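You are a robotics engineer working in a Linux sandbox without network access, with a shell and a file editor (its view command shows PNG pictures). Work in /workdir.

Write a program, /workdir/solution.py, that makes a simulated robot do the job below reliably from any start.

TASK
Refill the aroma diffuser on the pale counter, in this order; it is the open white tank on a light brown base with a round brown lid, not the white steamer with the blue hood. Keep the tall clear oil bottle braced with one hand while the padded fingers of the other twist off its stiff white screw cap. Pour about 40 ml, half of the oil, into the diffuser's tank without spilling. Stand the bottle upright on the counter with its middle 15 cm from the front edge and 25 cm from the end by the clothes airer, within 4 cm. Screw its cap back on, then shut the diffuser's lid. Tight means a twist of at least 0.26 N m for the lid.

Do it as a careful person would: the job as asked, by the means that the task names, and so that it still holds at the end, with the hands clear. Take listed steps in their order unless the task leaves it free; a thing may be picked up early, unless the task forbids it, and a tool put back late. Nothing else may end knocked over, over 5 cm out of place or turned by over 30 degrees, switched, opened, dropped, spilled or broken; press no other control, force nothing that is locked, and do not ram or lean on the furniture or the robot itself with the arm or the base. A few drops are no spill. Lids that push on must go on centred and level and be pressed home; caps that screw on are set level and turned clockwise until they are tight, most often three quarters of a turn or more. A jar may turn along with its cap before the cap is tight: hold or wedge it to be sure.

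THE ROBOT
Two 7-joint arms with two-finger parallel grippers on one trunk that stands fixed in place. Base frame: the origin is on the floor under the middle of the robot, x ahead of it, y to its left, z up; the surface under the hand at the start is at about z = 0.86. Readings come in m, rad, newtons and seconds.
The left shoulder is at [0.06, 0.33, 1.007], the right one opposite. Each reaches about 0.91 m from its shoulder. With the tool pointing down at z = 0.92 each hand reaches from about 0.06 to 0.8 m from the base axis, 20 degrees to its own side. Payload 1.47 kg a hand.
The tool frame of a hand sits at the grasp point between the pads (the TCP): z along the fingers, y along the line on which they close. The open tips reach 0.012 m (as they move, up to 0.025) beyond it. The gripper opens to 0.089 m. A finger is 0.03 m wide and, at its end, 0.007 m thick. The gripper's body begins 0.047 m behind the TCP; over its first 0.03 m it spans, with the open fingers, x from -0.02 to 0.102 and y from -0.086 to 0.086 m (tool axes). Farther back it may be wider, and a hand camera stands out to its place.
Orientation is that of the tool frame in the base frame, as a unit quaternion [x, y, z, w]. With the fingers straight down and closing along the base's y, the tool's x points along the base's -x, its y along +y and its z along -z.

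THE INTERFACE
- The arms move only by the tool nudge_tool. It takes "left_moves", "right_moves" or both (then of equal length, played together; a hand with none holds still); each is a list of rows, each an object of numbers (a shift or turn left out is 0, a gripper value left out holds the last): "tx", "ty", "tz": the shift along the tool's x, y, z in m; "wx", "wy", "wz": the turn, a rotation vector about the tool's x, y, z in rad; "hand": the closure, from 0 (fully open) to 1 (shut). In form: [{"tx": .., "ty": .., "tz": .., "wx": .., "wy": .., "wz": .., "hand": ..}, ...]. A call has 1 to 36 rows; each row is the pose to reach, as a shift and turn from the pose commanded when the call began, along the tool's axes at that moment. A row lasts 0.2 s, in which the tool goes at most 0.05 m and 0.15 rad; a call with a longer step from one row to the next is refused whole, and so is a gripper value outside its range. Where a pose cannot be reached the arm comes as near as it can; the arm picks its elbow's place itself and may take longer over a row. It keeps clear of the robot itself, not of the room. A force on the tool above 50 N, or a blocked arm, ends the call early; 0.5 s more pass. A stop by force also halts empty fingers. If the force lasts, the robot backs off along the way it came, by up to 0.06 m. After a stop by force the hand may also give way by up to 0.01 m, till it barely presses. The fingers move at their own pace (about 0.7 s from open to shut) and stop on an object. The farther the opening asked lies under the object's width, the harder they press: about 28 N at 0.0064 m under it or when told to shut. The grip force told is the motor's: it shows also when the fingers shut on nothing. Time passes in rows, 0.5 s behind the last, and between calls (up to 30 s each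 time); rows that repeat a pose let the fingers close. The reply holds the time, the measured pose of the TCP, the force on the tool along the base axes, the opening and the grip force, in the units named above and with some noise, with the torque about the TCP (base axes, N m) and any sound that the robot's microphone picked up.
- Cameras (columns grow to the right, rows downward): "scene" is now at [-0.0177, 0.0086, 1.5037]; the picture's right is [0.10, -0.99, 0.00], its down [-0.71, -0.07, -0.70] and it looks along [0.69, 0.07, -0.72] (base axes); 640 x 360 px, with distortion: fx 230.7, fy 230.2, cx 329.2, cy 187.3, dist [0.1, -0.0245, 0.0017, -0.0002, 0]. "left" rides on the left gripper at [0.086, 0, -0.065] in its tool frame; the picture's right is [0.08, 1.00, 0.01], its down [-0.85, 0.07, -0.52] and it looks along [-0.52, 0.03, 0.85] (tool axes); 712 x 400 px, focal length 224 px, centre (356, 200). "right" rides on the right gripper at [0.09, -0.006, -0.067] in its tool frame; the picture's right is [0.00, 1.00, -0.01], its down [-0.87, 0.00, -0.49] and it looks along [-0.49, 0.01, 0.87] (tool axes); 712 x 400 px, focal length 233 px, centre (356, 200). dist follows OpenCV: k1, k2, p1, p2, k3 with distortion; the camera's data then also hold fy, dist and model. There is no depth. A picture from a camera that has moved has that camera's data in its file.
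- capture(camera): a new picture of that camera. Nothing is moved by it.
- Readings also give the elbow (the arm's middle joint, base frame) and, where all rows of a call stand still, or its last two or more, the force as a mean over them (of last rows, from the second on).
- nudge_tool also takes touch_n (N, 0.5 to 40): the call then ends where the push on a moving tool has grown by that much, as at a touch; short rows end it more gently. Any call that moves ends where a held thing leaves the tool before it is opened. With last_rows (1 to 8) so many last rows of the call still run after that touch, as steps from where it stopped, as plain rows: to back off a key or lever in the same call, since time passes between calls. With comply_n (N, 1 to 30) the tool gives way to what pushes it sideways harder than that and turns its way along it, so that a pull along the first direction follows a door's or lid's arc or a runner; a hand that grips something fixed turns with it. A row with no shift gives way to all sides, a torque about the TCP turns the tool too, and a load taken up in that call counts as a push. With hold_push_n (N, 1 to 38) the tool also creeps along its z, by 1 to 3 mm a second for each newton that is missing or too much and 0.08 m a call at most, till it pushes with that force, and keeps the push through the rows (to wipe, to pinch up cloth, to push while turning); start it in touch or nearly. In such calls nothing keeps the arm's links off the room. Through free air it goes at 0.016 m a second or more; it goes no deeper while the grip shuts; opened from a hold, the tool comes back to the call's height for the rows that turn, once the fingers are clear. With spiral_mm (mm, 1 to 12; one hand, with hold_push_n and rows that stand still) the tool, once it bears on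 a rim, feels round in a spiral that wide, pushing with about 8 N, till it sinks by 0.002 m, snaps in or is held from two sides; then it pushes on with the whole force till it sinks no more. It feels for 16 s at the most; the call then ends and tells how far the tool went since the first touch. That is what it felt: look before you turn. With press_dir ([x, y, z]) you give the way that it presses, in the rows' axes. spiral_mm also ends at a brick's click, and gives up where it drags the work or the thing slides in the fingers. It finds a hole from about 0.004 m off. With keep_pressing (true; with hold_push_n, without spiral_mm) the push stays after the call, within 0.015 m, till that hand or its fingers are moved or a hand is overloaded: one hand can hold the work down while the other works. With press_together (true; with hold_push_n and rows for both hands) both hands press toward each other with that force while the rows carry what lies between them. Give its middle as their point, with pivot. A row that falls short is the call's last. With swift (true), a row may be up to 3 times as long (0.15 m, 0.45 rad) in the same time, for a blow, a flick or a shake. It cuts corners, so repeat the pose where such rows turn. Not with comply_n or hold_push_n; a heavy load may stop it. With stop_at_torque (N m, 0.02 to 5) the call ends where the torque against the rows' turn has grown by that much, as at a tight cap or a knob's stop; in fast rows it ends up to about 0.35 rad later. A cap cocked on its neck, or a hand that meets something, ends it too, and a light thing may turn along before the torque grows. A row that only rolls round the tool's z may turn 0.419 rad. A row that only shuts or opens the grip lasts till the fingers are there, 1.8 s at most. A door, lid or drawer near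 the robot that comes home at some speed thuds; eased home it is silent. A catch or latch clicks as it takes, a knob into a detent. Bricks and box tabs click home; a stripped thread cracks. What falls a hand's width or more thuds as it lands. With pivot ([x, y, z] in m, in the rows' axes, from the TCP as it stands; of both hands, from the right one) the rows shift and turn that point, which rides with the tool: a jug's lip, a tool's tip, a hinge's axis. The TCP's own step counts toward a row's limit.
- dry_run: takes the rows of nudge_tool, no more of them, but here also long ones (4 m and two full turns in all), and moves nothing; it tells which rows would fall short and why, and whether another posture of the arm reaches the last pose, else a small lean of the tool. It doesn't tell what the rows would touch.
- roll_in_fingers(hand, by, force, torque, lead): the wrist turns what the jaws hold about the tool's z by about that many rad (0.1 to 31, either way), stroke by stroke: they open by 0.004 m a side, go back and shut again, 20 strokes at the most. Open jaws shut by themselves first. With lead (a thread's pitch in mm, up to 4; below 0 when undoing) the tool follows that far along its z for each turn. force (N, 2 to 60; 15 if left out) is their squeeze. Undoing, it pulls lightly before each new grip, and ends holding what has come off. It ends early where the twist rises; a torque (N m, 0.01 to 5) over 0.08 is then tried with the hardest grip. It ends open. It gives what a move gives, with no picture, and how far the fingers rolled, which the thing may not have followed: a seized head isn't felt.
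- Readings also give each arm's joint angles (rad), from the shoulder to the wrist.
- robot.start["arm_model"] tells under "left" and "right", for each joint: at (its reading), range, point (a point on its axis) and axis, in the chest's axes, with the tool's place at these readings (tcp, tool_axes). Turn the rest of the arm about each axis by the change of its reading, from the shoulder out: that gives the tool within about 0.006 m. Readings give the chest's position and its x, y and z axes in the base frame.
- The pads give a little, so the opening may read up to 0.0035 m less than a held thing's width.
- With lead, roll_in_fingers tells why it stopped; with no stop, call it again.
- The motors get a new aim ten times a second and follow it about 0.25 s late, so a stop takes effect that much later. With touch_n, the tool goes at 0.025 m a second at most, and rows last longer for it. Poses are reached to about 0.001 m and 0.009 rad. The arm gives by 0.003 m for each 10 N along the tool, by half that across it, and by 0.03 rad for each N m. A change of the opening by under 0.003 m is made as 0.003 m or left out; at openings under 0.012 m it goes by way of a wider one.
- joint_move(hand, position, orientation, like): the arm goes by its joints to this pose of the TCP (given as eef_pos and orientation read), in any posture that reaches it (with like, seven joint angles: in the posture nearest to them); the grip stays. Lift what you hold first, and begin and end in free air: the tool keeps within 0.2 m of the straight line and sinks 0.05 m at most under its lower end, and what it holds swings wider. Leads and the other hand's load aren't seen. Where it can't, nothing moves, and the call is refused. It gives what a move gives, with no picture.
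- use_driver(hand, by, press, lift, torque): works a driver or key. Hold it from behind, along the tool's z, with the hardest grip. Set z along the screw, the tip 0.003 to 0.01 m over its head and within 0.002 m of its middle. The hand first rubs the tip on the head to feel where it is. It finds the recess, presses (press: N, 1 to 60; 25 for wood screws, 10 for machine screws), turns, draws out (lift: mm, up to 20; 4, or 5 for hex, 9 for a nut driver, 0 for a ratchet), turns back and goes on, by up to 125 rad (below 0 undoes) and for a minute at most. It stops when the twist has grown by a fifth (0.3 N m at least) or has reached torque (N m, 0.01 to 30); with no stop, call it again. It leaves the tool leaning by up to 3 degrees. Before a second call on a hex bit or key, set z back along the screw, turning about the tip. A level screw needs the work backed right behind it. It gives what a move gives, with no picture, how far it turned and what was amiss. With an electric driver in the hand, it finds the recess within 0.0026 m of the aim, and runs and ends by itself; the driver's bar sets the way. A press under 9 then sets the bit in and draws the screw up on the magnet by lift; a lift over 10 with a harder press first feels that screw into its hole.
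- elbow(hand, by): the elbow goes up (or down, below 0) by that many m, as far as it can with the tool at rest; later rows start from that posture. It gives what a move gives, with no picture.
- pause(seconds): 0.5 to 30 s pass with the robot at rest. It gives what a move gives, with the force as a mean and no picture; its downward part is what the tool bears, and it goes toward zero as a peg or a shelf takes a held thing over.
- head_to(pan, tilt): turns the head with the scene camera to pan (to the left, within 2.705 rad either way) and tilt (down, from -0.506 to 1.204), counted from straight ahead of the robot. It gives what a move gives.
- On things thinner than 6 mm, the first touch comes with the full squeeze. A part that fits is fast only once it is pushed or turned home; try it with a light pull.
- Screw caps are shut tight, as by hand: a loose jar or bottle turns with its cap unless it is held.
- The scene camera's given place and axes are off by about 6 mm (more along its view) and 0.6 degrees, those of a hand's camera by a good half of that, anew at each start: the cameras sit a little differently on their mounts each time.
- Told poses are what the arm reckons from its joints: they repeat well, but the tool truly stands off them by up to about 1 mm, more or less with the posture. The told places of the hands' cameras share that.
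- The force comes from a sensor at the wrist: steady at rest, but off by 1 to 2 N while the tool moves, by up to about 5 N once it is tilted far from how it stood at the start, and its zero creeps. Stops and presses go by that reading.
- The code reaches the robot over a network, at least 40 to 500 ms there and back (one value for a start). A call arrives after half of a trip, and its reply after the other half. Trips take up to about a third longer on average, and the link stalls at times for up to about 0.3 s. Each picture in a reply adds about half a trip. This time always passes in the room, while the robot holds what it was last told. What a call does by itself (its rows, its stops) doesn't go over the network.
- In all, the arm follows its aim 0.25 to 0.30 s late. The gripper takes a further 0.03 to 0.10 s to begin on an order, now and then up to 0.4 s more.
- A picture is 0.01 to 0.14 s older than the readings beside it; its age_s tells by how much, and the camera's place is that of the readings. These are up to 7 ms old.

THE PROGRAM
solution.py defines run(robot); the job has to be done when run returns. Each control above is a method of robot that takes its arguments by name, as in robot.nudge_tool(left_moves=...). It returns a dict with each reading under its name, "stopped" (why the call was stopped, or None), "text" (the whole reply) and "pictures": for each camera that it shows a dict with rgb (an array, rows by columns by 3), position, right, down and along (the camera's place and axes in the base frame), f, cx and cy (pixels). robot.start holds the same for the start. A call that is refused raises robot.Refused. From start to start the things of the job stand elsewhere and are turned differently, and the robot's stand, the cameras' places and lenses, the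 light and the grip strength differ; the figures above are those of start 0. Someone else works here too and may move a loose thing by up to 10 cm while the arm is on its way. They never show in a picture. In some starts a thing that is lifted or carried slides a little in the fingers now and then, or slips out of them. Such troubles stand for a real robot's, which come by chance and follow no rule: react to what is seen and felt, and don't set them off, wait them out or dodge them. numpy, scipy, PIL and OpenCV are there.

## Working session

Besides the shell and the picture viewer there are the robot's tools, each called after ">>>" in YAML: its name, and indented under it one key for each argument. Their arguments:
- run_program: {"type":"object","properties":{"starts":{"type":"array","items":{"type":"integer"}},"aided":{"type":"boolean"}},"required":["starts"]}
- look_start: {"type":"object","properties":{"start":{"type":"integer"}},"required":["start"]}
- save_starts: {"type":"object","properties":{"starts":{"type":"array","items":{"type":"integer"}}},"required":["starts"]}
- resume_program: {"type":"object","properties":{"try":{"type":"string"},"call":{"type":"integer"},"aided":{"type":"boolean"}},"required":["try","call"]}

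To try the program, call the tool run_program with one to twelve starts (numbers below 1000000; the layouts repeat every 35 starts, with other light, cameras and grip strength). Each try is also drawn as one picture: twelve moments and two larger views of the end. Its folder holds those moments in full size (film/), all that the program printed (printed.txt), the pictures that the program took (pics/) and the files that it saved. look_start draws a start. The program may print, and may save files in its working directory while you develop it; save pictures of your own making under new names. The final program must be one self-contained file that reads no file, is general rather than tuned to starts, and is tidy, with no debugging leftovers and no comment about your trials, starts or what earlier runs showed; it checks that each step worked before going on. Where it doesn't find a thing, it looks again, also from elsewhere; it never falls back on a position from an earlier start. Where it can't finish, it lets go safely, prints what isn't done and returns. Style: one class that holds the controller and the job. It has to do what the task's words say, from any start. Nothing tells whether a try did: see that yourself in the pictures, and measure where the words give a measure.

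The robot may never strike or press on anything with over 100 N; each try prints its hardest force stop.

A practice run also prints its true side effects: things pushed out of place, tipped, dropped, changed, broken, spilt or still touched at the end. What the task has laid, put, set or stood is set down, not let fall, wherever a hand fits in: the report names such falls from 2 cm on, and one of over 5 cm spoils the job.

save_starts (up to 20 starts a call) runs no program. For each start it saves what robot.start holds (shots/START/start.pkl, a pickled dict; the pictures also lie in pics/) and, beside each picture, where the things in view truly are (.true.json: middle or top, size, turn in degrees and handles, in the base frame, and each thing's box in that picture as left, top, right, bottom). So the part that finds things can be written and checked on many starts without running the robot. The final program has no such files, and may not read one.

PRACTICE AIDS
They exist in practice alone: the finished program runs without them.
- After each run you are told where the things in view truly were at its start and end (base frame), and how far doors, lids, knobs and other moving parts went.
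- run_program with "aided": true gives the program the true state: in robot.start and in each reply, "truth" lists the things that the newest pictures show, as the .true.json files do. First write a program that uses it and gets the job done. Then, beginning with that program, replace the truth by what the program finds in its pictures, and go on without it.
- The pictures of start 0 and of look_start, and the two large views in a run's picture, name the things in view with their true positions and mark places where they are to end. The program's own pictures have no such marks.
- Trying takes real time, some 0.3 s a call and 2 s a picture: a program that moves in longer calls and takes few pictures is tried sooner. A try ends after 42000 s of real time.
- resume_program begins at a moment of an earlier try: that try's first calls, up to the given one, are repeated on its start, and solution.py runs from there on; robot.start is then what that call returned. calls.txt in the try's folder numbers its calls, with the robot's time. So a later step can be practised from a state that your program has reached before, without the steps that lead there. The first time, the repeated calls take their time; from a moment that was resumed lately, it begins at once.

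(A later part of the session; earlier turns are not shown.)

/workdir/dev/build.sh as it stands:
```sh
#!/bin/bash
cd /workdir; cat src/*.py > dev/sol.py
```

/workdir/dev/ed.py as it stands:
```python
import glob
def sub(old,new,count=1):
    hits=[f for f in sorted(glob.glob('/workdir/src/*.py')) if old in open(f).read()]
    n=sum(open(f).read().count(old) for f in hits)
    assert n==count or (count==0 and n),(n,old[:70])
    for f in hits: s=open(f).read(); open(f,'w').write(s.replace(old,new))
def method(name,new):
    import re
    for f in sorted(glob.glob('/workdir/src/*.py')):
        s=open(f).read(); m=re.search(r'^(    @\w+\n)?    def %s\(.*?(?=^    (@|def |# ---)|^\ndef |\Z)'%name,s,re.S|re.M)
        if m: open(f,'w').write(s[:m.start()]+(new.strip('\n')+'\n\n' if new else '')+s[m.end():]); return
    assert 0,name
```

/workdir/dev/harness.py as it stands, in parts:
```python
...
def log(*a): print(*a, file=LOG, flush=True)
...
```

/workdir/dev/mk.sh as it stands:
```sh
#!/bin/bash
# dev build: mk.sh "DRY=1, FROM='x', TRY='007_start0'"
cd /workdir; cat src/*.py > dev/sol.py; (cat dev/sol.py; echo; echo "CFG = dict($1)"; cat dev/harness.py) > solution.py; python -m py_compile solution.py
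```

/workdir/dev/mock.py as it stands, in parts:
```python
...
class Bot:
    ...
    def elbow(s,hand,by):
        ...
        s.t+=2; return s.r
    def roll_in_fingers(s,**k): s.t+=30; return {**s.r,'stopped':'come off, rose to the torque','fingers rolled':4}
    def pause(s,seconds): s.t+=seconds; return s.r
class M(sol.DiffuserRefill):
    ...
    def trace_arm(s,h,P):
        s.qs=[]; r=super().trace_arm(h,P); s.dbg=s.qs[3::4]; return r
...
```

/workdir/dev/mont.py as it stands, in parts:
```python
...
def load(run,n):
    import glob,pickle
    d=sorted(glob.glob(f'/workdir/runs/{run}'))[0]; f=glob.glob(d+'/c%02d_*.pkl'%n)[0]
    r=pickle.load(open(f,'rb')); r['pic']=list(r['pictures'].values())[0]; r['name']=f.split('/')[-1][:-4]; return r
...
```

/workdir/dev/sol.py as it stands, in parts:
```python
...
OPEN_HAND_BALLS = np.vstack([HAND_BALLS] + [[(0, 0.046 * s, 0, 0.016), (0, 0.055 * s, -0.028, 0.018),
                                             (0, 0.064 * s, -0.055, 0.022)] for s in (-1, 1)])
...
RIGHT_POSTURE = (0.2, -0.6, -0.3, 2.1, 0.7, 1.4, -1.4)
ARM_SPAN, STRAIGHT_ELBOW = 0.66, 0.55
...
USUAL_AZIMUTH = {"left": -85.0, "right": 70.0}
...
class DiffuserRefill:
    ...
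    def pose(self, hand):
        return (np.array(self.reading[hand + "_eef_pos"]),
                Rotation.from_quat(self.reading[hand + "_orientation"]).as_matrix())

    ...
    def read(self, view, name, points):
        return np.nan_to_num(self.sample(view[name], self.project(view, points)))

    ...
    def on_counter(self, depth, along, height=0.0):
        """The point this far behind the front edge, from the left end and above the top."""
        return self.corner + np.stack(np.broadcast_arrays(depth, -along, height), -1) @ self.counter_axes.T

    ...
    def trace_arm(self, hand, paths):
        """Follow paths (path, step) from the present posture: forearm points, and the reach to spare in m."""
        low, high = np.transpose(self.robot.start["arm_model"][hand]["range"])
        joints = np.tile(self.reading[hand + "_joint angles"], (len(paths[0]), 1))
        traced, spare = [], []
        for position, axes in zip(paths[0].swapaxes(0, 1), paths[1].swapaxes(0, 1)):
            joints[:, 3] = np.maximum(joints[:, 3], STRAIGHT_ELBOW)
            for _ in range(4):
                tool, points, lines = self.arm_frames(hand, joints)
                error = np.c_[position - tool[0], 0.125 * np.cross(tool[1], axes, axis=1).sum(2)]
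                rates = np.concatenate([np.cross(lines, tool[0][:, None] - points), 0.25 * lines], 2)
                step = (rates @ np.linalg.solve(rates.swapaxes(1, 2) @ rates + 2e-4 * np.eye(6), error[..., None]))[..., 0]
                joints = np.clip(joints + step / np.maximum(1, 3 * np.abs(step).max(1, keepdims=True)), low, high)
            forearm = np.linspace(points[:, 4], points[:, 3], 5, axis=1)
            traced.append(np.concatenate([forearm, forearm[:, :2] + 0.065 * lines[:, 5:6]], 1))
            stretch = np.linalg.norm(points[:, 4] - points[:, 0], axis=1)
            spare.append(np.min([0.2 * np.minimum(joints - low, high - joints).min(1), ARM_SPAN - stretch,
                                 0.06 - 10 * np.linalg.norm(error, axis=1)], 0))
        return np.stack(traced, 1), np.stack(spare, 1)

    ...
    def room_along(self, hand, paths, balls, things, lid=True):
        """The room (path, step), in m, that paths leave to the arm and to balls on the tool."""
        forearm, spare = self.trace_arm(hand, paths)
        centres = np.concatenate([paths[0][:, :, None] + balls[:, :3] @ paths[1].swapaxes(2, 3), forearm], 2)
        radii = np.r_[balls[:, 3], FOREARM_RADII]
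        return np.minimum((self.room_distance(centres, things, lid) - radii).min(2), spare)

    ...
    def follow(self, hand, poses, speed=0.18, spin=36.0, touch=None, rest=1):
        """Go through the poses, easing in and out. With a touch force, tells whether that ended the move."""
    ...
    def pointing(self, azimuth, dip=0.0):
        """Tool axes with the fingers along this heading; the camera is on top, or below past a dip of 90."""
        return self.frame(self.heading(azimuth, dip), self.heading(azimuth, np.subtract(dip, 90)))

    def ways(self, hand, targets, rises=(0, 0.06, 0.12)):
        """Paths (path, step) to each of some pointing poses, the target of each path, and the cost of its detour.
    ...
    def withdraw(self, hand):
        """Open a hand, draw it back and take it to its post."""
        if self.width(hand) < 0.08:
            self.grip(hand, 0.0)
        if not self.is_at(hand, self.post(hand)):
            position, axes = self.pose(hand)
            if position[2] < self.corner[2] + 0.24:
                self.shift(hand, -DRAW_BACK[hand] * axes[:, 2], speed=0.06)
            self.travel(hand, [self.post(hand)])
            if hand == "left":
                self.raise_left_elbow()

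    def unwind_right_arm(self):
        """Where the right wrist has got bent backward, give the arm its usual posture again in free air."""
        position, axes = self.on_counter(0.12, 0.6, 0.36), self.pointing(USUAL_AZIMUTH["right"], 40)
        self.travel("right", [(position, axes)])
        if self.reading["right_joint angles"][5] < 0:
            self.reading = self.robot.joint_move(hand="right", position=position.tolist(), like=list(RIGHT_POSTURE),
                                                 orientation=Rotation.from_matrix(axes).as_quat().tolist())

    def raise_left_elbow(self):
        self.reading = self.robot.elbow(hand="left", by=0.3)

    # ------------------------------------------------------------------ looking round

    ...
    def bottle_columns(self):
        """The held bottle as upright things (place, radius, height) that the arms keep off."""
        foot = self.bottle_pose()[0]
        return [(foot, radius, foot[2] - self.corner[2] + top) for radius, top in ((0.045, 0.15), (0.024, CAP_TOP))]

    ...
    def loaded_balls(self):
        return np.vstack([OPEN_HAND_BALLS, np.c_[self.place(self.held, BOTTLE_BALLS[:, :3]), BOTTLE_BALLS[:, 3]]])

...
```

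```bash
cd /workdir/dev; cat ../src/70_lid.py; cat harness.py; cat x3.py modes.py lg.sh pl.sh mall.sh
```

```text
    # ------------------------------------------------------------------ the diffuser's lid

    def lid_push(self, side, skew, dip, on_shoulder):
        """The tool's axes, the spot to push in the lid's axes, and where the edge of the shut fingertips meets it."""
        axes = self.pointing(self.diffuser[3] + 90 * side + skew, dip)
        if on_shoulder:
            return axes, LID_SHOULDER * [1, -side, 1], axes @ [np.copysign(TIP_HALF, dip - 45), 0, SHUT_TIP]
        level, ahead = axes[2, 0], np.cross(UP, axes[:, 1])
        lowest = min(5 * level, 1) * (TIP_HALF * axes[:, 0] + 0.008 * (2 * level ** 2 - 1) * ahead)
        return axes, LID_TAB, SHUT_TIP * axes[:, 2] - lowest

    def lid_poses(self, push, angles):
        axes, spot, edge = push
        return [(self.place(self.lid_pose(angle), spot + 0.007 * self.heading(180, -angle)) - edge, axes) for angle in angles]

    def behind_lid(self):
        return min(self.diffuser[4] + 18, LID_OPEN + 11)

    def lid_stations(self, push):
        """The hand's way to behind the open lid, by a place from which its camera sees the diffuser."""
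        (behind, axes), = self.lid_poses(push, [self.behind_lid()])
        return [(behind + 0.07 * UP - 0.06 * axes[:, 2] * [1, 1, 0], axes), (behind + 0.035 * UP, axes), (behind, axes)]

    def plan_lid(self):
        """The room, the hand, its push and its way to the lid.

        It should point nearly along the hinge and push the tab. Where its knuckles would then
        meet the lid's spout, it pushes the lid's near shoulder.
        """
        options = self.grid([-1, 1], np.arange(-64, 65, 8), np.arange(10, 91, 10), [0, 1])
        pushes, angles = [self.lid_push(*option) for option in options], [75, 50, 25, 0]
        courses = [self.lid_stations(push) + self.lid_poses(push, angles) for push in pushes]
        positions, axes = (np.array([[pose[part] for pose in course] for course in courses]) for part in (0, 1))
        centres = positions[:, :, None] + SHUT_HAND_BALLS[:, :3] @ axes.swapaxes(2, 3)
        spout = np.min([self.lid_distance(centres[:, step], angle) - SHUT_HAND_BALLS[:, 3]
                        for step, angle in enumerate([self.diffuser[4]] * 3 + angles)], (0, 2))
        askew = np.abs(axes[:, 0, :, 2] @ self.heading(self.diffuser[3]))
        merits = 2 * np.minimum(spout, 0.002) - 0.03 * askew + np.abs(options) @ [0, -1.5e-4, 2e-5, -0.025]
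        found = []
        for hand in HANDS:
            ways, choice, detour = self.ways(hand, [course[0] for course in courses], rises=(0.03,))
            paths = [np.concatenate(parts, 1) for parts in zip(ways, (positions[choice], axes[choice]))]
            room = np.minimum(self.rate_paths(hand, ways, OPEN_HAND_BALLS, self.neighbours),
                              self.rate_paths(hand, paths, HAND_BALLS, self.neighbours, lid=False))
            values = np.minimum(room, 0.025) + 3 * np.minimum(room - 0.008, 0) + merits[choice] - detour
            best = values.argmax()
            found.append((values[best], room[best], hand, pushes[choice[best]], list(zip(ways[0][best], ways[1][best]))))
        return max(found, key=lambda entry: entry[0])[1:]

    def inspect_lid(self):
        """Take both hands clear and see the lid; tells whether it is shut."""
        for hand in HANDS[::-1]:
            self.withdraw(hand)
        self.find_diffuser([self.look(camera) for camera in CAMERAS], lid_angles=(0, 40))
        return self.diffuser[4] < 5

    def shut_lid(self):
        """Push the lid down with shut fingertips, and press it lightly on the rim."""
        if self.inspect_lid():
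            return
        room, hand, push, way = self.plan_lid()
        if room < -0.005:
            raise RuntimeError("the lid is out of reach")
        self.follow(hand, way)
        planned = self.diffuser
        self.find_diffuser([self.look(camera) for camera in HANDS])
        if self.differs(planned):
            raise RuntimeError("the diffuser has moved")
        self.grip(hand, 1.0)
        self.follow(hand, self.lid_stations(push)[1:2])
        arc = self.lid_poses(push, np.linspace(self.behind_lid(), 8, 14))
        if not self.follow(hand, arc, 0.04, touch=6):
            self.follow(hand, self.lid_poses(push, [0, -4]), 0.008, touch=5)
        reached = np.argmin([np.linalg.norm(position - self.pose(hand)[0]) for position, _ in arc])
        self.follow(hand, [(position + 0.015 * UP, axes) for position, axes in arc[reached::-1]] + way[-1:], 0.1)
        self.follow(hand, [*way[::-1], self.post(hand)])
        if not self.inspect_lid():
            raise RuntimeError("the lid is still open")



# ======================= dev harness
import pickle, traceback, time, os
np.set_printoptions(precision=3, suppress=True, linewidth=220)
LOG = open("log.txt", "w")
def log(*a): print(*a, file=LOG, flush=True)
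def mm(v): return (np.asarray(v) * 1e3).round(1).tolist()

class Proxy:
    def __init__(s, robot, start):
        s._r, s.start, s.Refused, s.n, s.t, s.truth = robot, start, robot.Refused, 0, 0.0, {}
        s.note(robot.start)
    def note(s, r):
        s.t = r.get("time_s", s.t)
        for t in r.get("truth") or []: s.truth[t["name"]] = dict(t, call=s.n)
    def __getattr__(s, name):
        def call(**k):
            r = getattr(s._r, name)(**k); s.n += 1; s.note(r)
            who = [f.name for f in traceback.extract_stack() if f.name not in ("call", "wrapped", "run", "<module>", "<listcomp>", "follow", "look", "attempt", "<genexpr>") and f.filename == call.__code__.co_filename]
            short = {a: (len(v) if a.endswith("moves") else v) for a, v in k.items()}
            extra = [l for l in r.get("text", "").split("\n") if any(w in l for w in ("heard", "leant", "short", "left the", "rolled", "slid"))]
            hand = k.get("hand") or ("left" if "left_moves" in k else "right" if "right_moves" in k else None)
            st = ""
            if hand: st = "p%s w%.1f F%s" % (np.array(r[hand + "_eef_pos"]), r[hand + "_grip_width"] * 1e3, np.round(r[hand + "_wrist_force"], 1))
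            log("#%d t%.1f %s %s %s %s %s %s" % (s.n, s.t, "/".join(dict.fromkeys(who)), name, list(short.values()), st, r.get("stopped") or "", extra or ""))
            return r
        return call

class Dev(DiffuserRefill):
    shots = 0
    def state(s): return {k: v for k, v in s.__dict__.items() if k not in ("robot", "dbg", "hollow", "ring", "label_lines", "diffuser_shape")}
    def look(s, camera):
        r = s.robot.capture(camera=camera); Dev.shots += 1
        who = [f.name for f in traceback.extract_stack() if f.name not in ("look", "<listcomp>")][-1]
        rd = {k: v for k, v in s.reading.items() if k not in ("pictures", "arm_model")}
        pickle.dump(dict(pictures={camera: r["pictures"][camera]}, truth=dict(s.robot.truth), call=s.robot.n, state=dict(s.state(), reading=rd)), open("c%02d_%s_%s.pkl" % (Dev.shots, camera, who), "wb"))
        log("   shot", Dev.shots)
        return s.make_view(camera, r["pictures"][camera])
    def arm_frames(s, hand, joints):
        s.dbg = joints; return super().arm_frames(hand, joints)
    def follow(s, hand, poses, *a, **k):
        s.trace_arm(hand, s.routes(hand, [poses], 6)); q = s.dbg[0]
        try: return super().follow(hand, poses, *a, **k)
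        finally:
            real = np.array(s.reading[hand + "_joint angles"])
            if np.abs(real - q).max() > 0.06: log("   joints", real.round(2), "predicted", q.round(2))
    def spot_bottle(s, views):
        r = super().spot_bottle(views); log("   spot", r[0], "%.2f" % r[1]); return r
    def fit_bottle(s, *a):
        r = super().fit_bottle(*a); t = s.robot.truth.get("diffuser oil bottle")
        log("   bottle", r[0], "yaw %.1f match %.2f" % r[1:], *(("err", mm(r[0] + [0, 0, .1065] - t["centre"]), round(s.wrap(r[1] - t["yaw"], 90), 1), "age", s.robot.n - t["call"]) if t else ()))
        if CFG.get("TRUE") and t and t["call"] > s.robot.n - 3 and (np.linalg.norm(r[0] + [0, 0, .1065] - t["centre"]) > .02 or r[2] <= .1):
            log("   OVERRIDE"); return np.array(t["centre"]) - [0, 0, .1065], t["yaw"], 1.0
        return r
    def fit_held(s, view, guess):
        r = super().fit_held(view, guess); t = s.robot.truth.get("diffuser oil bottle"); b = s.chain(view["tool"], r[0])
        log("   held", mm(s.place(r[0], GRASP_HEIGHT * UP)), r[0][1][:, 2], "match %.2f" % r[1], *(("err(tool)", mm((s.place(b, .1065 * UP) - t["centre"]) @ view["tool"][1]), "age", s.robot.n - t["call"]) if t else ()))
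        return r
    def find_diffuser(s, *a, **k):
        r = super().find_diffuser(*a, **k); t = s.robot.truth.get("aroma diffuser"); h = s.robot.truth.get("aroma diffuser hood"); d = s.diffuser
        log("   diffuser", d, *(("err", mm(d[:3] + [0, 0, .0575] - t["centre"]), round(s.wrap(d[3] - 90 - t["yaw"]), 1), "lid", h and h["now"], "age", s.robot.n - t["call"]) if t else ()))
        return r
    def gauge_oil(s, view):
        r = super().gauge_oil(view); log("   gauge", r); return None if CFG.get("DRY") else r
    def spot_cap(s, view):
        r = super().spot_cap(view); t = s.robot.truth.get("lid") or {}; log("   cap", *r, [t.get(k) for k in ("centre", "yaw", "tilt")]); return r
    def fit_cap(s, views, place):
        r = super().fit_cap(views, place)
        if traceback.extract_stack()[-2].name != "spot_cap": log("   fitcap", *r)
        return r
    def closed_end(s, *a):
        r = super().closed_end(*a); log("   end", r); return r
    def diffuser_seems_moved(s):
        r = super().diffuser_seems_moved()
        if r: log("   ALARM")
        return r
    def plan_pour(s):
        r = super().plan_pour(); log("   pour plan", r); return r
    def plan_lid(s):
        r = super().plan_lid(); log("   lid plan", r[:2], r[2][0][:, 2], r[2][1]); return r
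    def tip(s, plan, tilt, *a, **k):
        log("   tip", np.degrees(np.arccos(tilt[1][2, 2])))
        if CFG.get("DRY"): s.oil = s.oil_to_keep; return
        t = s.robot.t; super().tip(plan, tilt, *a, **k); log("   tipped", "%.1f" % (s.robot.t - t))

def phase(name):
    def wrapped(s, *a, **k):
        if CFG.get("FROM") and not getattr(Dev, "live", False):
            if name != CFG["FROM"]: return
            Dev.live = True
        if name == CFG.get("STOP"): raise SystemError("stop")
        pickle.dump((s.state(), s.robot.n), open("state_%s.pkl" % name, "wb")); log("==", name, "after call", s.robot.n, "cpu %.0f" % time.process_time())
        try: return getattr(DiffuserRefill, name)(s, *a, **k)
        except (RuntimeError, s.robot.Refused) as e: log("TROUBLE", name, str(e)[:150]); raise
    setattr(Dev, name, wrapped)
for _n in ("survey", "take_bottle", "unscrew_cap", "pour_oil", "stand_bottle", "screw_cap_on", "shut_lid", "check_bottle_place"): phase(_n)

def run(robot):
    old = "/workdir/runs/%s/" % CFG.get("TRY")
    start = pickle.load(open(old + "start.pkl", "rb")) if CFG.get("FROM") else robot.start
    pickle.dump(start, open("start.pkl", "wb"))
    J = Dev(Proxy(robot, start))
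    if CFG.get("FROM"):
        state, J.robot.n = pickle.load(open(old + "state_%s.pkl" % CFG["FROM"], "rb")); J.__dict__.update(state)
    try: exec(open("/workdir/dev/" + CFG["EXP"]).read(), dict(globals(), J=J)) if CFG.get("EXP") else J.run()
    except Exception as e:
        log(traceback.format_exc()); print("FAILED", repr(e)[:200])
    print("calls", J.robot.n, "t", J.robot.t)
# practise the recovery: let the cap go on purpose at some point, then run on
mode=int(J.robot.start["left_eef_pos"][0]*1e4)%1000; mode=CFG["MODES"][mode]; log("MODE",mode)
once=[1]
def drop(): once.pop(); J.grip("right",0); J.grip("right",1); raise RuntimeError("practice drop")
aside,seat=J.hold_cap_aside,J.seat_cap
def a():
    if once and mode==0: drop()
    if once and mode==1: J.shift("right",[-.03,-.08,0]); drop()
    return aside()
def s():
    if once and mode==2: J.travel("right",[(J.on_counter(.16,.34,.27),J.pointing(140,80))]); drop()
    if once and mode==3: J.travel("right",[(J.on_counter(.2,.45,.07),J.pointing(70,15))]); drop()
    if once and mode==4: J.travel("right",[J.on_neck(.045)]); drop()
    if once and mode==5: J.travel("right",[(J.on_counter(.18,.55,.27),J.pointing(140,87))]); drop()
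    if once and mode==6: J.put_cap_down(dip=25); drop()
    return seat()
J.__class__.hold_cap_aside=lambda _:a(); J.__class__.seat_cap=lambda _:s()
J.run()
import pickle,sys
print({int(pickle.load(open(f'/workdir/shots/{a.split(":")[0]}/start.pkl','rb'))["left_eef_pos"][0]*1e4)%1000:int(a.split(':')[1]) for a in sys.argv[1:]})
# brief of runs: lg.sh 011
for d in /workdir/runs/$1*; do echo "-- ${d##*/} $(grep -c 'seat_cap nudge_tool \[[0-9]*, 5\]' $d/log.txt) seats; gauge $(grep '  gauge' $d/log.txt | awk '{printf "%.0f ",$2}'); tip $(grep '  tip ' $d/log.txt | awk '{printf "%.1f ",$2}'); rolls $(grep -o 'rolled: [-0-9.]*' $d/log.txt | awk '{printf "%.1f ",$2}'); $(grep -c ALARM $d/log.txt) alarms; $(tail -1 $d/printed.txt)"; grep "TROUBLE\|Error" $d/log.txt | cut -c1-170; done
# pour data
for d in /workdir/runs/$1*; do echo "${d##*/} yaw,h $(grep 'pour plan' $d/log.txt | tr -d '[],' | awk '{printf "%.0f %.0f; ",$(NF-7),$(NF-6)*1000}') gauge $(grep '  gauge' $d/log.txt | awk '{printf "%.0f ",$2}') tip $(grep '  tip' $d/log.txt | awk '{printf "%.1f ",$2}') pitch $(grep '   held' $d/log.txt | tr -d '[],' | awk '{printf "%.1f ",$7*57.3}')"; done
cd /workdir/dev; ./build.sh; (python mock.py $(seq 0 17) > /tmp/m1 2>&1 & python mock.py $(seq 18 34) > /tmp/m2 2>&1; wait); cat /tmp/m1 /tmp/m2 | grep -v "^Done\|^ *[~^]*$" | cut -c1-170 | tail -40
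```

```bash
cd /workdir/dev; python - <<'E'
from ed import *
method('travel','''
    def best_way(self, hand, targets):
        """A way with room to the first of some pointing poses that has room, and the least room on it."""
        balls, things = OPEN_HAND_BALLS, list(self.neighbours)
        if self.held and hand == "left":
            balls = self.loaded_balls()
        elif self.held:
            things += self.bottle_columns()
        paths, choice, detour = self.ways(hand, targets)
        room = self.room_along(hand, paths, balls, things)
        cramped_start = max(-room[:, 0].max(), 0)
        room = np.min(room + cramped_start * np.linspace(1, 0, room.shape[1]), 1)
        best = np.argmax(np.minimum(room, 0.02) - 0.001 * choice - detour)
        return list(zip(paths[0][best], paths[1][best])), room[best]

    def travel(self, hand, targets, **options):
        """Take a hand to one of some pointing poses; where the arm is cramped, its elbow goes up first."""
        way, room = self.best_way(hand, targets)
        if room < 0:
            self.raise_elbow(hand)
            way, room = self.best_way(hand, targets)
        if room < -0.01:
            raise RuntimeError(f"the {hand} hand has no room to move")
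        self.follow(hand, way, **options)
''')
method('raise_left_elbow','''
    def raise_elbow(self, hand):
        self.reading = self.robot.elbow(hand=hand, by=0.3)
''')
sub('self.raise_left_elbow()','self.raise_elbow("left")',0)
E
./build.sh; for a in "r 2 14" "r 4 14" "d 1 7" "r 3 4" "d 2 24"; do python mock2.py $a 2>&1 | tail -3 | cut -c1-260; done; grep -h "elbow" ../runs/019*/log.txt | cut -c1-200 | head -8
```

```text
    s.raise_left_elbow()
    ^^^^^^^^^^^^^^^^^^
AttributeError: 'M' object has no attribute 'raise_left_elbow'. Did you mean: 'raise_elbow'?
    s.raise_left_elbow()
    ^^^^^^^^^^^^^^^^^^
AttributeError: 'M' object has no attribute 'raise_left_elbow'. Did you mean: 'raise_elbow'?
    s.raise_left_elbow()
    ^^^^^^^^^^^^^^^^^^
AttributeError: 'M' object has no attribute 'raise_left_elbow'. Did you mean: 'raise_elbow'?
    s.raise_left_elbow()
    ^^^^^^^^^^^^^^^^^^
AttributeError: 'M' object has no attribute 'raise_left_elbow'. Did you mean: 'raise_elbow'?
    s.raise_left_elbow()
    ^^^^^^^^^^^^^^^^^^
AttributeError: 'M' object has no attribute 'raise_left_elbow'. Did you mean: 'raise_elbow'?
#3 t12.6 survey/raise_left_elbow elbow ['left', 0.3] p[0.342 0.257 1.11 ] w88.8 F[0.1 0.1 0.2]  
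#33 t88.6 pour_oil/raise_left_elbow elbow ['left', 0.3] p[0.32  0.149 1.066] w64.7 F[-0.2  0.1 -1.1]  
#56 t134.6 stand_bottle/set_bottle_down/raise_left_elbow elbow ['left', 0.3] p[0.33  0.161 0.952] w64.7 F[ 0.2 -0.1 -0.5]  
#71 t203.0 shut_lid/inspect_lid/withdraw/raise_left_elbow elbow ['left', 0.3] p[0.341 0.259 1.114] w88.8 F[-0.2 -0.4  0. ]  
#3 t10.9 survey/raise_left_elbow elbow ['left', 0.3] p[0.404 0.128 1.109] w88.7 F[ 1.6 -1.   1.8]  
#33 t73.9 pour_oil/raise_left_elbow elbow ['left', 0.3] p[0.368 0.023 1.072] w65.6 F[ 0.6 -0.2 -0.5]  
#56 t106.0 stand_bottle/set_bottle_down/raise_left_elbow elbow ['left', 0.3] p[0.378 0.033 0.959] w65.6 F[ 1.6 -1.2  1.1]  
#83 t194.6 shut_lid/inspect_lid/withdraw/raise_left_elbow elbow ['left', 0.3] p[0.403 0.129 1.119] w88.4 F[ 1.7 -1.   1.3]  
```

```bash
cd /workdir/dev; sed -i "s/s.raise_left_elbow()/s.raise_elbow('left')/" mock.py; for a in "r 2 14" "r 4 14" "d 1 7" "r 3 4" "d 2 24"; do python mock2.py $a 2>&1 | tail -3 | cut -c1-260; done
```

```text
r 2 14 [0.01 0.03] Rdist 0.58 [59, 19, 40, 21, 4] [('reset',[-4.0,-4.0],-35),('pour',22,[-25,-90,42,0,12,0,0,0]),'therighthandhasnoroomtomove']
end
r 4 14 [-0.01 -0.01] Rdist 0.58 [59, 19, 22, 21, 4] [('reset',[-8.0,-0.0],-14),('pour',21,[-32,-90,42,0,12,0,0,0]),'therighthandhasnoroomtomove']
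end
end
r 3 4 [-0.02 -0.02] Rdist 0.50 [59, 18, 52, 21, 4, 59, -68] [('reset',[-8.0,-0.0],27),('pour',22,[40,0,42,0,12,0,0,0]),('right',28,-90,70,'')]
end
d 2 24 [-0.06  0.05] Rdist 0.51 [59, 16, 42, 17, 4, 49, -35] [('pour',20,[29,-90,43,0,12,0,0,0]),('left',25,-90,59,'')]
end
```

```bash
cd /workdir/dev; cat > t33.py <<'E'
import sys
import mock
from mock import *
oldf=M.follow
def f(s,h,*a,**k):
    try: return oldf(s,h,*a,**k)
    finally:
        who=[f.name for f in traceback.extract_stack() if f.filename.endswith('sol.py')][1:]
        if h==os.environ['H']: print(who,np.array(s.reading[h+'_joint angles']),np.array(s.pose(h)[0]),file=sys.stderr)
M.follow=f
olde=M.raise_elbow
def e(s,h):
    olde(s,h)
    if h==os.environ['H']: print('elbow',np.array(s.reading[h+'_joint angles']),file=sys.stderr)
M.raise_elbow=e
exec(open('mock2.py').read())
E
H=right python t33.py r 2 14 2>&1 | cut -c1-150 | grep -v "'shift'\|move_by_cap'\]"; H=left python t33.py r 3 4 2>&1 | cut -c1-150 | grep -v "take_bottle\|'shift'"
```

```text
[] [ 0.65 -0.47 -0.8   2.2   0.92  1.16 -1.71] [ 0.5  -0.26  1.16]
['take_bottle', 'make_room', 'move_by_cap', 'travel'] [ 0.77  0.47 -0.54  1.06  0.24  1.67 -1.23] [ 0.59 -0.09  1.11]
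['take_bottle', 'make_room', 'move_by_cap', 'withdraw', 'travel'] [ 1.07 -0.83 -1.02  2.24  0.49  0.89 -1.41] [ 0.5  -0.26  1.16]
['unscrew_cap', 'grip_at_neck', 'travel'] [ 2.57 -0.46 -1.82  1.37 -0.45  1.64 -1.76] [ 0.55 -0.13  1.11]
['unscrew_cap', 'grip_at_neck'] [ 2.48 -0.46 -1.8   1.55 -0.45  1.49 -1.75] [ 0.55 -0.13  1.06]
['unscrew_cap', 'hold_cap_aside', 'travel'] [ 2.11 -0.57 -1.39  1.49 -0.56  1.73 -2.85] [ 0.53 -0.22  1.13]
elbow [ 2.06 -0.4  -1.5   1.51 -0.4   1.66 -2.97]
r 2 14 [0.01 0.03] Rdist 0.58 [59, 19, 40, 21, 4] [('reset',[-4.0,-4.0],-35),('pour',22,[-25,-90,42,0,12,0,0,0]),'therighthandhasnoroomtomove']
end
[] [ 0.35 -0.74 -0.82  2.56  0.85  1.51 -1.95] [0.34 0.27 1.11]
elbow [-0.7  -0.44  0.01  2.51  1.1   2.   -2.22]
['pour_oil', 'measure_oil', 'travel'] [-0.39 -0.86  0.5   2.39  0.69  1.54 -1.55] [0.32 0.15 1.06]
elbow [ 0.38 -0.72  0.01  2.44  0.3   1.28 -1.16]
['pour_oil', 'visit_tank', 'carry'] [-0.02 -0.51  0.67  2.31  0.25  0.95  0.25] [0.39 0.05 1.04]
['pour_oil', 'visit_tank', 'carry'] [-1.14 -0.37  1.85  1.78  0.04  1.21  1.42] [ 0.44 -0.03  1.01]
['pour_oil', 'visit_tank', 'carry'] [-1.49 -0.34  1.99  1.66  0.35  1.36  1.15] [ 0.46 -0.    1.03]
['pour_oil', 'visit_tank', 'tip', 'carry'] [-1.73 -0.38  2.07  1.49  0.56  1.6   1.03] [ 0.47 -0.    1.06]
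['pour_oil', 'visit_tank', 'tip', 'carry'] [-1.49 -0.34  1.99  1.66  0.35  1.36  1.15] [ 0.46 -0.    1.03]
['pour_oil', 'visit_tank'] [-1.19  1.43  2.4   2.37 -0.8   1.67 -0.07] [0.32 0.15 1.06]
['pour_oil', 'measure_oil', 'travel'] [-1.19  1.43  2.4   2.37 -0.8   1.67 -0.07] [0.32 0.15 1.06]
elbow [-2.49  0.74  2.96  2.45  0.15  1.25 -1.01]
['stand_bottle', 'brace_at_goal', 'set_bottle_down', 'travel'] [-2.07  1.12  1.58  2.93  0.62  0.77 -2.23] [0.33 0.17 0.95]
elbow [-3.    0.11  2.65  2.83  1.31  1.63 -2.73]
['shut_lid', 'inspect_lid', 'withdraw', 'travel'] [-3.05  0.58  2.51  2.54  0.95  1.67 -2.06] [0.34 0.27 1.11]
elbow [-3.05  0.58  2.51  2.54  0.95  1.67 -2.06]
r 3 4 [-0.02 -0.02] Rdist 0.50 [59, 18, 52, 21, 4, 59, -68] [('reset',[-8.0,-0.0],27),('pour',22,[40,0,42,0,12,0,0,0]),('right',28,-90,70,'')]
end
```

```bash
cd /workdir/dev; python - <<'E'
from ed import *
sub('''            joints[:, 3] = np.maximum(joints[:, 3], STRAIGHT_ELBOW)
''','''            joints = np.clip(joints, low + 0.001, high - 0.001)
            joints[:, 3] = np.maximum(joints[:, 3], STRAIGHT_ELBOW)
''')
sub('''0.25 * lines], 2)
''','''0.25 * lines], 2)
                rates[(joints == low) | (joints == high)] = 0
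''')
E
./build.sh; for a in "r 2 14" "r 4 14" "d 1 7" "r 3 4" "d 2 24"; do python mock2.py $a 2>&1 | tail -3 | cut -c1-260; done; bash mall.sh; cat /tmp/m1 /tmp/m2 | grep -c Done
```

```text
r 2 14 [0.01 0.03] Rdist 0.58 [59, 19, 40, 21, 4] [('reset',[-4.0,-4.0],-35),('pour',22,[-25,-90,42,0,12,0,0,0]),'therighthandhasnoroomtomove']
end
r 4 14 [-0.01 -0.01] Rdist 0.58 [59, 19, 22, 21, 4] [('reset',[-8.0,-0.0],-14),('pour',21,[-32,-90,42,0,12,0,0,0]),'therighthandhasnoroomtomove']
end
end
r 3 4 [-0.02 -0.02] Rdist 0.50 [59, 18, 52, 21, 4, 59, -68] [('reset',[-8.0,-0.0],27),('pour',22,[40,0,42,0,12,0,0,0]),('right',28,-90,70,'')]
end
d 2 24 [-0.06  0.05] Rdist 0.51 [59, 16, 42, 17, 4, 49, -35] [('pour',20,[29,-90,43,0,12,0,0,0]),('left',25,-90,59,'')]
end
0 221 [59, 18, 37, 21, 4, 43, 4] [('reset',[0.0,-0.0],44),('pour',21,[-14,-90,42,0,12,0,0,0]),('right',26,90,20,'')]
1 202 [59, 19, 59, 14, 4, 59, 4] [('pour',22,[-1,-90,42,0,12,0,0,0]),('left',31,-42,50,'')]
2 201 [59, 18, 36, 20, 4, 34, 4] [('pour',20,[-12,-90,45,0,12,0,0,0]),('left',24,-82,10,'')]
4 225 [59, 18, 48, 21, 4, 55, 4] [('reset',[-4.0,-0.0],-35),('pour',22,[-20,-90,42,0,12,0,0,0]),('left',27,90,70,'')]
5 219 [59, 18, 59, 19, 4, 59, 4] [('reset',[-4.0,-0.0],16),('pour',19,[-18,-90,45,0,12,0,0,0]),('left',27,-74,29,'')]
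6 201 [59, 18, 59, 21, 4, 59, 4] [('pour',22,[-10,-90,42,0,12,0,0,0]),('left',18,90,50,'')]
7 220 [59, 18, 59, 15, 4, 42, 4] [('reset',[0.0,-0.0],-38),('pour',15,[10,-50,100,0,12,0,0,0]),('right',9,-90,70,'')]
8 223 [59, 19, 59, 21, 4, 59, 4] [('reset',[-0.0,-0.0],-38),('pour',19,[36,-19,42,0,12,0,0,0]),('right',15,-90,40,'')]
9 198 [59, 18, 59, 19, 4, 52, 0] [('pour',20,[-16,-71,42,0,12,0,0,0]),('right',27,90,50,'')]
10 201 [59, 15, 41, 16, 4, 48, 4] [('pour',20,[-23,-90,43,0,12,0,0,0]),('right',34,90,59,'')]
11 201 [59, 18, 59, 21, 4, 59, 4] [('pour',20,[5,0,42,0,12,0,0,0]),('right',27,-98,59,'')]
12 221 [59, 18, 27, 21, 4, 41, 4] [('reset',[-0.0,-0.0],-33),('pour',21,[0,-90,42,0,12,0,0,0]),('left',28,-82,20,'')]
13 221 [59, 19, 41, 20, 4, 47, 4] [('reset',[-0.0,0.0],38),('pour',20,[-37,-90,45,0,12,0,0,0]),('right',24,66,39,'')]
14 220 [59, 18, 59, 21, 4, 27, 4] [('reset',[-8.0,-4.0],0),('pour',21,[-32,-90,42,0,12,0,0,0]),('right',45,90,50,'')]
15 220 [59, 19, 59, 18, 4, 59, 4] [('reset',[-0.0,-0.0],21),('pour',21,[-14,-90,42,0,12,0,0,0]),('right',27,90,59,'')]
16 201 [59, 18, 22, 21, 4, 28, 4] [('pour',21,[-2,-90,42,0,12,0,0,0]),('left',20,-66,29,'')]
17 220 [59, 18, 49, 21, 4, 28, 4] [('reset',[-0.0,-0.0],18),('pour',22,[-9,-90,42,0,12,0,0,0]),('right',31,74,29,'')]
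18 201 [59, 13, 59, 2, 4, 57, 4] [('pour',2,[-113,43,53,0,8,4,-6,12]),('right',27,-90,50,'')]
19 201 [59, 18, 59, 21, 4, 59, -156] [('pour',21,[-12,-90,42,0,12,0,0,0]),('right',20,82,40,'')]
20 201 [59, 18, 59, 16, 4, 59, 4] [('pour',22,[-19,-90,42,0,12,0,0,0]),('right',28,90,70,'')]
21 224 [59, 18, 28, 21, 4, 34, 4] [('reset',[0.0,0.0],35),('pour',20,[48,-16,42,0,12,0,1,0]),('right',30,-90,50,'')]
22 197 [59, 18, 59, 19, 4, 59, 4] [('pour',19,[-13,-89,45,0,12,0,0,0]),('left',31,-90,40,'S')]
24 203 [59, 16, 49, 17, 4, 56, 4] [('pour',20,[20,-90,43,0,12,0,0,0]),('left',25,-98,50,'')]
26 202 [59, 18, 59, 21, 4, 59, 4] [('pour',22,[13,-90,42,0,12,0,0,0]),('right',32,90,29,'')]
27 220 [31, 18, 59, 20, 4, 59, 4] [('reset',[0.0,-0.0],20),('pour',20,[-10,-90,45,0,12,0,0,0]),('left',14,-82,40,'')]
28 202 [59, 18, 30, 21, 4, 36, 4] [('pour',22,[11,-90,42,0,12,0,0,0]),('right',45,90,50,'')]
29 203 [59, 19, 59, 21, 4, 59, 4] [('pour',22,[38,-11,42,0,12,0,0,0]),('right',31,-90,40,'')]
30 200 [59, 18, 59, 20, 4, 59, 4] [('pour',20,[-4,-54,92,0,12,0,0,1]),('right',9,-34,59,'')]
31 201 [59, 19, 59, 20, 4, 59, 4] [('pour',20,[-11,-90,42,0,12,0,0,0]),('right',37,90,50,'')]
32 201 [59, 18, 59, 19, 4, 59, 4] [('pour',20,[-10,-90,44,0,12,0,0,0]),('left',28,-90,20,'')]
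33 196 [59, 18, 20, 6, 4, 27, 4] [('pour',20,[-49,1,42,0,12,0,1,2]),('left',42,90,50,'')]
34 193 [59, 18, 59, 17, 4, 55, 4] [('pour',17,[-46,35,100,0,12,0,0,0]),('left',20,90,50,'S')]
32
```

```bash
cd /workdir/dev; for a in "r 2 14" "r 3 4" "d 2 24"; do V=1 python mock2.py $a 2>&1 | grep "spare\|ball" | cut -c1-220; done; V=1 python mock.py 19 | cut -c1-200; grep -n "rates\[" sol.py
```

```text
  plan left 5 -124 ('spare', 5, 12, array([ 0.13,  1.39, -0.19,  0.47,  1.62,  2.05, -1.9 ]))
 ('spare', 11, 12, array([ 3.05, -0.64, -1.75,  1.25, -0.66,  1.6 , -1.22])) [ 2.06 -0.4  -1.5   1.51 -0.4   1.66 -2.97]
  plan left 5 -56 ('ball', 9, 7, array([ 0.38, -0.33,  0.08]), array([-0.29,  0.58,  0.38,  1.96,  1.22,  1.58, -2.48]))
  plan left 2448 9 ('spare', 0, 19, array([-3.01,  0.51,  2.52,  2.44,  0.95,  1.69, -2.04]))
    shut_lid right -68 ('spare', 3, 15, array([-0.6 , -0.14,  1.23,  1.61,  0.3 ,  1.07, -0.31]))
    shut_lid left -35 ('ball', 104, 30, array([-0.11,  0.26,  0.04]), array([-1.91,  2.02,  1.98,  2.69, -0.51,  1.04, -0.73]))
    shut_lid left -35 ('ball', 104, 1, array([-0.11,  0.26,  0.04]), array([-1.91,  2.02,  1.98,  2.69, -0.51,  1.04, -0.73]))
    shut_lid right -156 ('spare', 3, 14, array([ 1.67,  0.13, -1.88,  1.73,  1.08,  1.26, -1.45]))
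Done; about 40 ml of oil are left in the bottle.
19 201 [59, 18, 59, 21, 4, 59, -156] [('pour',21,[-12,-90,42,0,12,0,0,0]),('right',20,82,40,'')]
577:                rates[(joints == low) | (joints == high)] = 0
```

```bash
cd /workdir/dev; cat > t34.py <<'E'
import glob,pickle,numpy as np
np.set_printoptions(precision=2,suppress=True,linewidth=200)
for d in sorted(glob.glob('/workdir/runs/01[3-9]*')+glob.glob('/workdir/runs/02*')):
    out=[]
    for ph in ('unscrew_cap','pour_oil','shut_lid'):
        try: st,_=pickle.load(open(f'{d}/state_{ph}.pkl','rb'))
        except Exception: continue
        out.append(np.array(st['reading']['right_joint angles'])[:3])
    if len(out)==3 and max(o[0] for o in out)>1.5: print(d[-12:],*out)
E
python t34.py
```

```text
/019_start26 [ 0.52 -0.95 -0.89] [ 1.59 -0.92 -0.81] [ 1.4  -0.01 -0.55]
```

```bash
cd /workdir/dev; python - <<'E'
from ed import *
sub('''            joints = np.clip(joints, low + 0.001, high - 0.001)
''','')
sub('''                rates[(joints == low) | (joints == high)] = 0
''','')
method('travel','''
    def travel(self, hand, targets, **options):
        """Take a hand to one of some pointing poses; an arm that lacks room takes a better posture first."""
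        way, room = self.best_way(hand, targets)
        if room < -0.005:
            if hand == "left":
                self.raise_left_elbow()
            else:
                self.unwind_right_arm()
            way, room = self.best_way(hand, targets)
        if room < -0.01:
            raise RuntimeError(f"the {hand} hand has no room to move")
        self.follow(hand, way, **options)
''')
method('raise_elbow','''
    def raise_left_elbow(self):
        self.reading = self.robot.elbow(hand="left", by=0.3)
''')
sub('self.raise_elbow("left")','self.raise_left_elbow()',0)
method('unwind_right_arm','''
    def unwind_right_arm(self):
        """Take the right hand into free air and give the arm its usual posture there."""
        position, axes = self.on_counter(0.12, 0.6, 0.36), self.pointing(USUAL_AZIMUTH["right"], 40)
        way, room = self.best_way("right", [(position, axes)])
        if room > -0.01:
            self.follow("right", way)
            self.reading = self.robot.joint_move(hand="right", position=position.tolist(), like=list(RIGHT_POSTURE),
                                                 orientation=Rotation.from_matrix(axes).as_quat().tolist())
''')
s=open('mock.py').read()
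s=s.replace("s.raise_elbow('left')","s.raise_left_elbow()").replace("    def roll_in_fingers(","""    def joint_move(s,hand,position,orientation,like):
        J=s.J; P=J.pose(hand); s.r=J.reading=dict(s.r,**{hand+'_joint angles':like}); J.trace_arm(hand,(np.tile(P[0],(1,6,1)),np.tile(P[1],(1,6,1,1)))); s.r[hand+'_joint angles']=J.dbg[-1][0]; J.log.append('JM'); return s.r
    def roll_in_fingers(""")
open('mock.py','w').write(s)
E
./build.sh; for a in "r 2 14" "r 4 14" "d 1 7" "r 3 4"; do python mock2.py $a 2>&1 | tail -3 | cut -c1-260; done; ./mk.sh "DRY=1,EXP='x3.py',MODES=$(python modes.py 10:6 26:6 14:3)"
```

```text
end
end
end
r 3 4 [-0.02 -0.02] Rdist 0.50 [59, 18, 52, 21, 4, 59, -68] [('reset',[-8.0,-0.0],27),('pour',22,[40,0,42,0,12,0,0,0]),('right',28,-90,70,'')]
end
```

>>> run_program:
  starts: [10,26,14]
  aided: true

```text
start 10: the program ran to its end; ended at 351 s after 161 calls; force stops 0; side effects: none; picture: runs/023_start10/film.png
truly, at the start (base frame, m): diffuser oil bottle middle [0.508, -0.048, 0.964], turned 126.0 degrees; aroma diffuser middle [0.642, 0.082, 0.915], turned -177.0 degrees; grooming counter middle [0.666, -1.013, 0.84], turned 95.0 degrees; aroma diffuser hood middle [0.646, -0.002, 1.027], turned to 95.0 degrees (shut 0.0, open 95.0); lid middle [0.508, -0.048, 1.059], turned -173.0 degrees; comb middle [0.445, 0.285, 0.859], turned 156.0 degrees
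truly, at the end (base frame, m): diffuser oil bottle middle [0.407, 0.112, 0.964], turned 97.0 degrees; aroma diffuser middle [0.642, 0.082, 0.915], turned -177.0 degrees; grooming counter middle [0.666, -1.013, 0.84], turned 95.0 degrees; aroma diffuser hood middle [0.642, 0.082, 0.996], turned to -0.0 degrees (shut 0.0, open 95.0); lid middle [0.407, 0.112, 1.059], turned -18.0 degrees; face steamer hood middle [0.658, -0.23, 1.028], turned to -0.0 degrees (shut 0.0, open 95.0); comb middle [0.445, 0.285, 0.859], turned 156.0 degrees; face steamer switch middle [0.59, -0.244, 0.883], slid to 0.0 (shut 0.0, open 0.014); nail polish bottle middle [0.392, -0.385, 0.893], turned -62.0 degrees; white hand cream pump bottle pump middle [0.74, 0.265, 1.024], slid to -0.0 (shut 0.0, open 0.014); face steamer middle [0.658, -0.23, 0.915], turned -85.0 degrees; nail tip holder middle [0.528, -0.448, 0.866], turned -107.0 degrees; nail tip holder middle [0.439, -0.48, 0.866], turned -77.0 degrees; hand cream pump bottle middle [0.746, 0.266, 0.928], turned -74.0 degrees; nail lamp middle [0.662, -0.511, 0.901], turned -85.0 degrees; travel lavender oil bottle middle [0.706, 0.304, 1.436], turned -115.0 degrees
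truly, parts that move: aroma diffuser hood turns from 0 (shut) to 95 (open) degrees: 95 at the start, -0 to 95 on the way, -0 at the end; face steamer hood turns from 0 (shut) to 95 (open) degrees: -0 at the start, -0 to -0 on the way, -0 at the end; face steamer switch slides from 0 (shut) to 14 (open) mm: 0 at the start, 0 to 0 on the way, 0 at the end; nail lamp timer button slides from 0 (shut) to 3 (open) mm: -0 at the start, -0 to -0 on the way, -0 at the end; white hand cream pump bottle pump slides from 0 (shut) to 14 (open) mm: -0 at the start, -0 to -0 on the way, -0 at the end; aroma diffuser switch slides from 0 (shut) to 14 (open) mm: 0 at the start, 0 to 0 on the way, 0 at the end
Done; about 40 ml of oil are left in the bottle.
calls 161 t 349.6

start 26: the program ran to its end; ended at 231 s after 114 calls; force stops 0; side effects: none; picture: runs/023_start26/film.png
truly, at the start (base frame, m): diffuser oil bottle middle [0.463, -0.192, 0.976], turned 106.0 degrees; aroma diffuser middle [0.762, -0.086, 0.927], turned -177.0 degrees; grooming counter middle [0.469, -1.129, 0.852], turned 87.0 degrees; aroma diffuser hood middle [0.766, -0.17, 1.04], turned to 95.0 degrees (shut 0.0, open 95.0); lid middle [0.463, -0.192, 1.072], turned -169.0 degrees; face steamer hood middle [0.575, -0.354, 1.04], turned to -0.0 degrees (shut 0.0, open 95.0); nail polish bottle middle [0.305, -0.462, 0.906], turned -170.0 degrees; face steamer switch middle [0.506, -0.358, 0.896], slid to 0.0 (shut 0.0, open 0.014); face steamer middle [0.575, -0.354, 0.927], turned -93.0 degrees
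truly, at the end (base frame, m): diffuser oil bottle middle [0.378, 0.03, 0.976], turned 95.0 degrees; aroma diffuser middle [0.762, -0.086, 0.927], turned -177.0 degrees; grooming counter middle [0.469, -1.129, 0.852], turned 87.0 degrees; aroma diffuser hood middle [0.766, -0.17, 1.04], turned to 95.0 degrees (shut 0.0, open 95.0); face steamer hood middle [0.575, -0.354, 1.04], turned to -0.0 degrees (shut 0.0, open 95.0); lid middle [0.382, -0.122, 0.885], turned 115.0 degrees; face steamer switch middle [0.506, -0.358, 0.896], slid to 0.0 (shut 0.0, open 0.014); comb middle [0.506, 0.155, 0.872], turned 28.0 degrees; nail polish bottle middle [0.306, -0.462, 0.906], turned -170.0 degrees; face steamer middle [0.575, -0.354, 0.927], turned -93.0 degrees; white hand cream pump bottle pump middle [0.727, 0.137, 1.037], slid to -0.0 (shut 0.0, open 0.014); nail tip holder middle [0.389, -0.538, 0.879], turned -107.0 degrees; nail tip holder middle [0.322, -0.57, 0.879], turned -85.0 degrees; hand cream pump bottle middle [0.732, 0.133, 0.941], turned -133.0 degrees; nail lamp middle [0.539, -0.633, 0.914], turned -93.0 degrees; nail lamp timer button middle [0.496, -0.68, 0.959], slid to -0.0 (shut 0.0, open 0.003)
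truly, parts that move: aroma diffuser hood turns from 0 (shut) to 95 (open) degrees: 95 at the start, 95 to 95 on the way, 95 at the end; face steamer hood turns from 0 (shut) to 95 (open) degrees: -0 at the start, -0 to -0 on the way, -0 at the end; face steamer switch slides from 0 (shut) to 14 (open) mm: 0 at the start, 0 to 0 on the way, 0 at the end; nail lamp timer button slides from 0 (shut) to 3 (open) mm: -0 at the start, -0 to -0 on the way, -0 at the end; white hand cream pump bottle pump slides from 0 (shut) to 14 (open) mm: -0 at the start, -0 to -0 on the way, -0 at the end; aroma diffuser switch slides from 0 (shut) to 14 (open) mm: 0 at the start, 0 to 0 on the way, 0 at the end
The right hand could not be taken clear: the right hand has no room to move
Not done: screw the cap on, shut the lid, check the bottle's place. Reason: the right hand has no room to move
calls 114 t 230.6

start 14: the program ran to its end; ended at 378 s after 174 calls; force stops 0; side effects: none; picture: runs/023_start14/film.png
truly, at the start (base frame, m): diffuser oil bottle middle [0.588, -0.09, 0.959], turned -89.0 degrees; aroma diffuser middle [0.667, 0.083, 0.91], turned -138.0 degrees; grooming counter middle [0.666, -1.018, 0.835], turned 92.0 degrees; aroma diffuser hood middle [0.723, 0.022, 1.023], turned to 95.0 degrees (shut 0.0, open 95.0); lid middle [0.588, -0.09, 1.054], turned -89.0 degrees; face steamer hood middle [0.699, -0.237, 1.023], turned to -0.0 degrees (shut 0.0, open 95.0); nail polish bottle middle [0.428, -0.355, 0.888], turned -89.0 degrees; face steamer switch middle [0.63, -0.247, 0.878], slid to 0.0 (shut 0.0, open 0.014)
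truly, at the end (base frame, m): diffuser oil bottle middle [0.467, 0.112, 0.959], turned -83.0 degrees; aroma diffuser middle [0.667, 0.083, 0.91], turned -138.0 degrees; grooming counter middle [0.666, -1.018, 0.835], turned 92.0 degrees; aroma diffuser hood middle [0.666, 0.084, 0.991], turned to -0.0 degrees (shut 0.0, open 95.0); lid middle [0.467, 0.112, 1.054], turned 6.0 degrees; face steamer hood middle [0.699, -0.237, 1.023], turned to -0.0 degrees (shut 0.0, open 95.0); comb middle [0.552, 0.303, 0.854], turned 161.0 degrees; nail polish bottle middle [0.428, -0.355, 0.888], turned -89.0 degrees; face steamer switch middle [0.63, -0.247, 0.878], slid to 0.0 (shut 0.0, open 0.014); white hand cream pump bottle pump middle [0.789, 0.25, 1.02], slid to -0.0 (shut 0.0, open 0.014); face steamer middle [0.699, -0.237, 0.91], turned -88.0 degrees; nail tip holder middle [0.467, -0.475, 0.861], turned -80.0 degrees; hand cream pump bottle middle [0.795, 0.25, 0.923], turned -89.0 degrees; nail tip holder middle [0.565, -0.472, 0.861], turned -96.0 degrees; nail lamp middle [0.689, -0.517, 0.896], turned -88.0 degrees; travel lavender oil bottle middle [0.775, 0.294, 1.431], turned -118.0 degrees
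truly, parts that move: aroma diffuser hood turns from 0 (shut) to 95 (open) degrees: 95 at the start, -0 to 95 on the way, -0 at the end; face steamer hood turns from 0 (shut) to 95 (open) degrees: -0 at the start, -0 to -0 on the way, -0 at the end; face steamer switch slides from 0 (shut) to 14 (open) mm: 0 at the start, 0 to 0 on the way, 0 at the end; nail lamp timer button slides from 0 (shut) to 3 (open) mm: -0 at the start, -0 to -0 on the way, -0 at the end; aroma diffuser switch slides from 0 (shut) to 14 (open) mm: 0 at the start, 0 to 0 on the way, 0 at the end; white hand cream pump bottle pump slides from 0 (shut) to 14 (open) mm: -0 at the start, -0 to -0 on the way, -0 at the end
Done; about 40 ml of oil are left in the bottle.
calls 174 t 376.1
```

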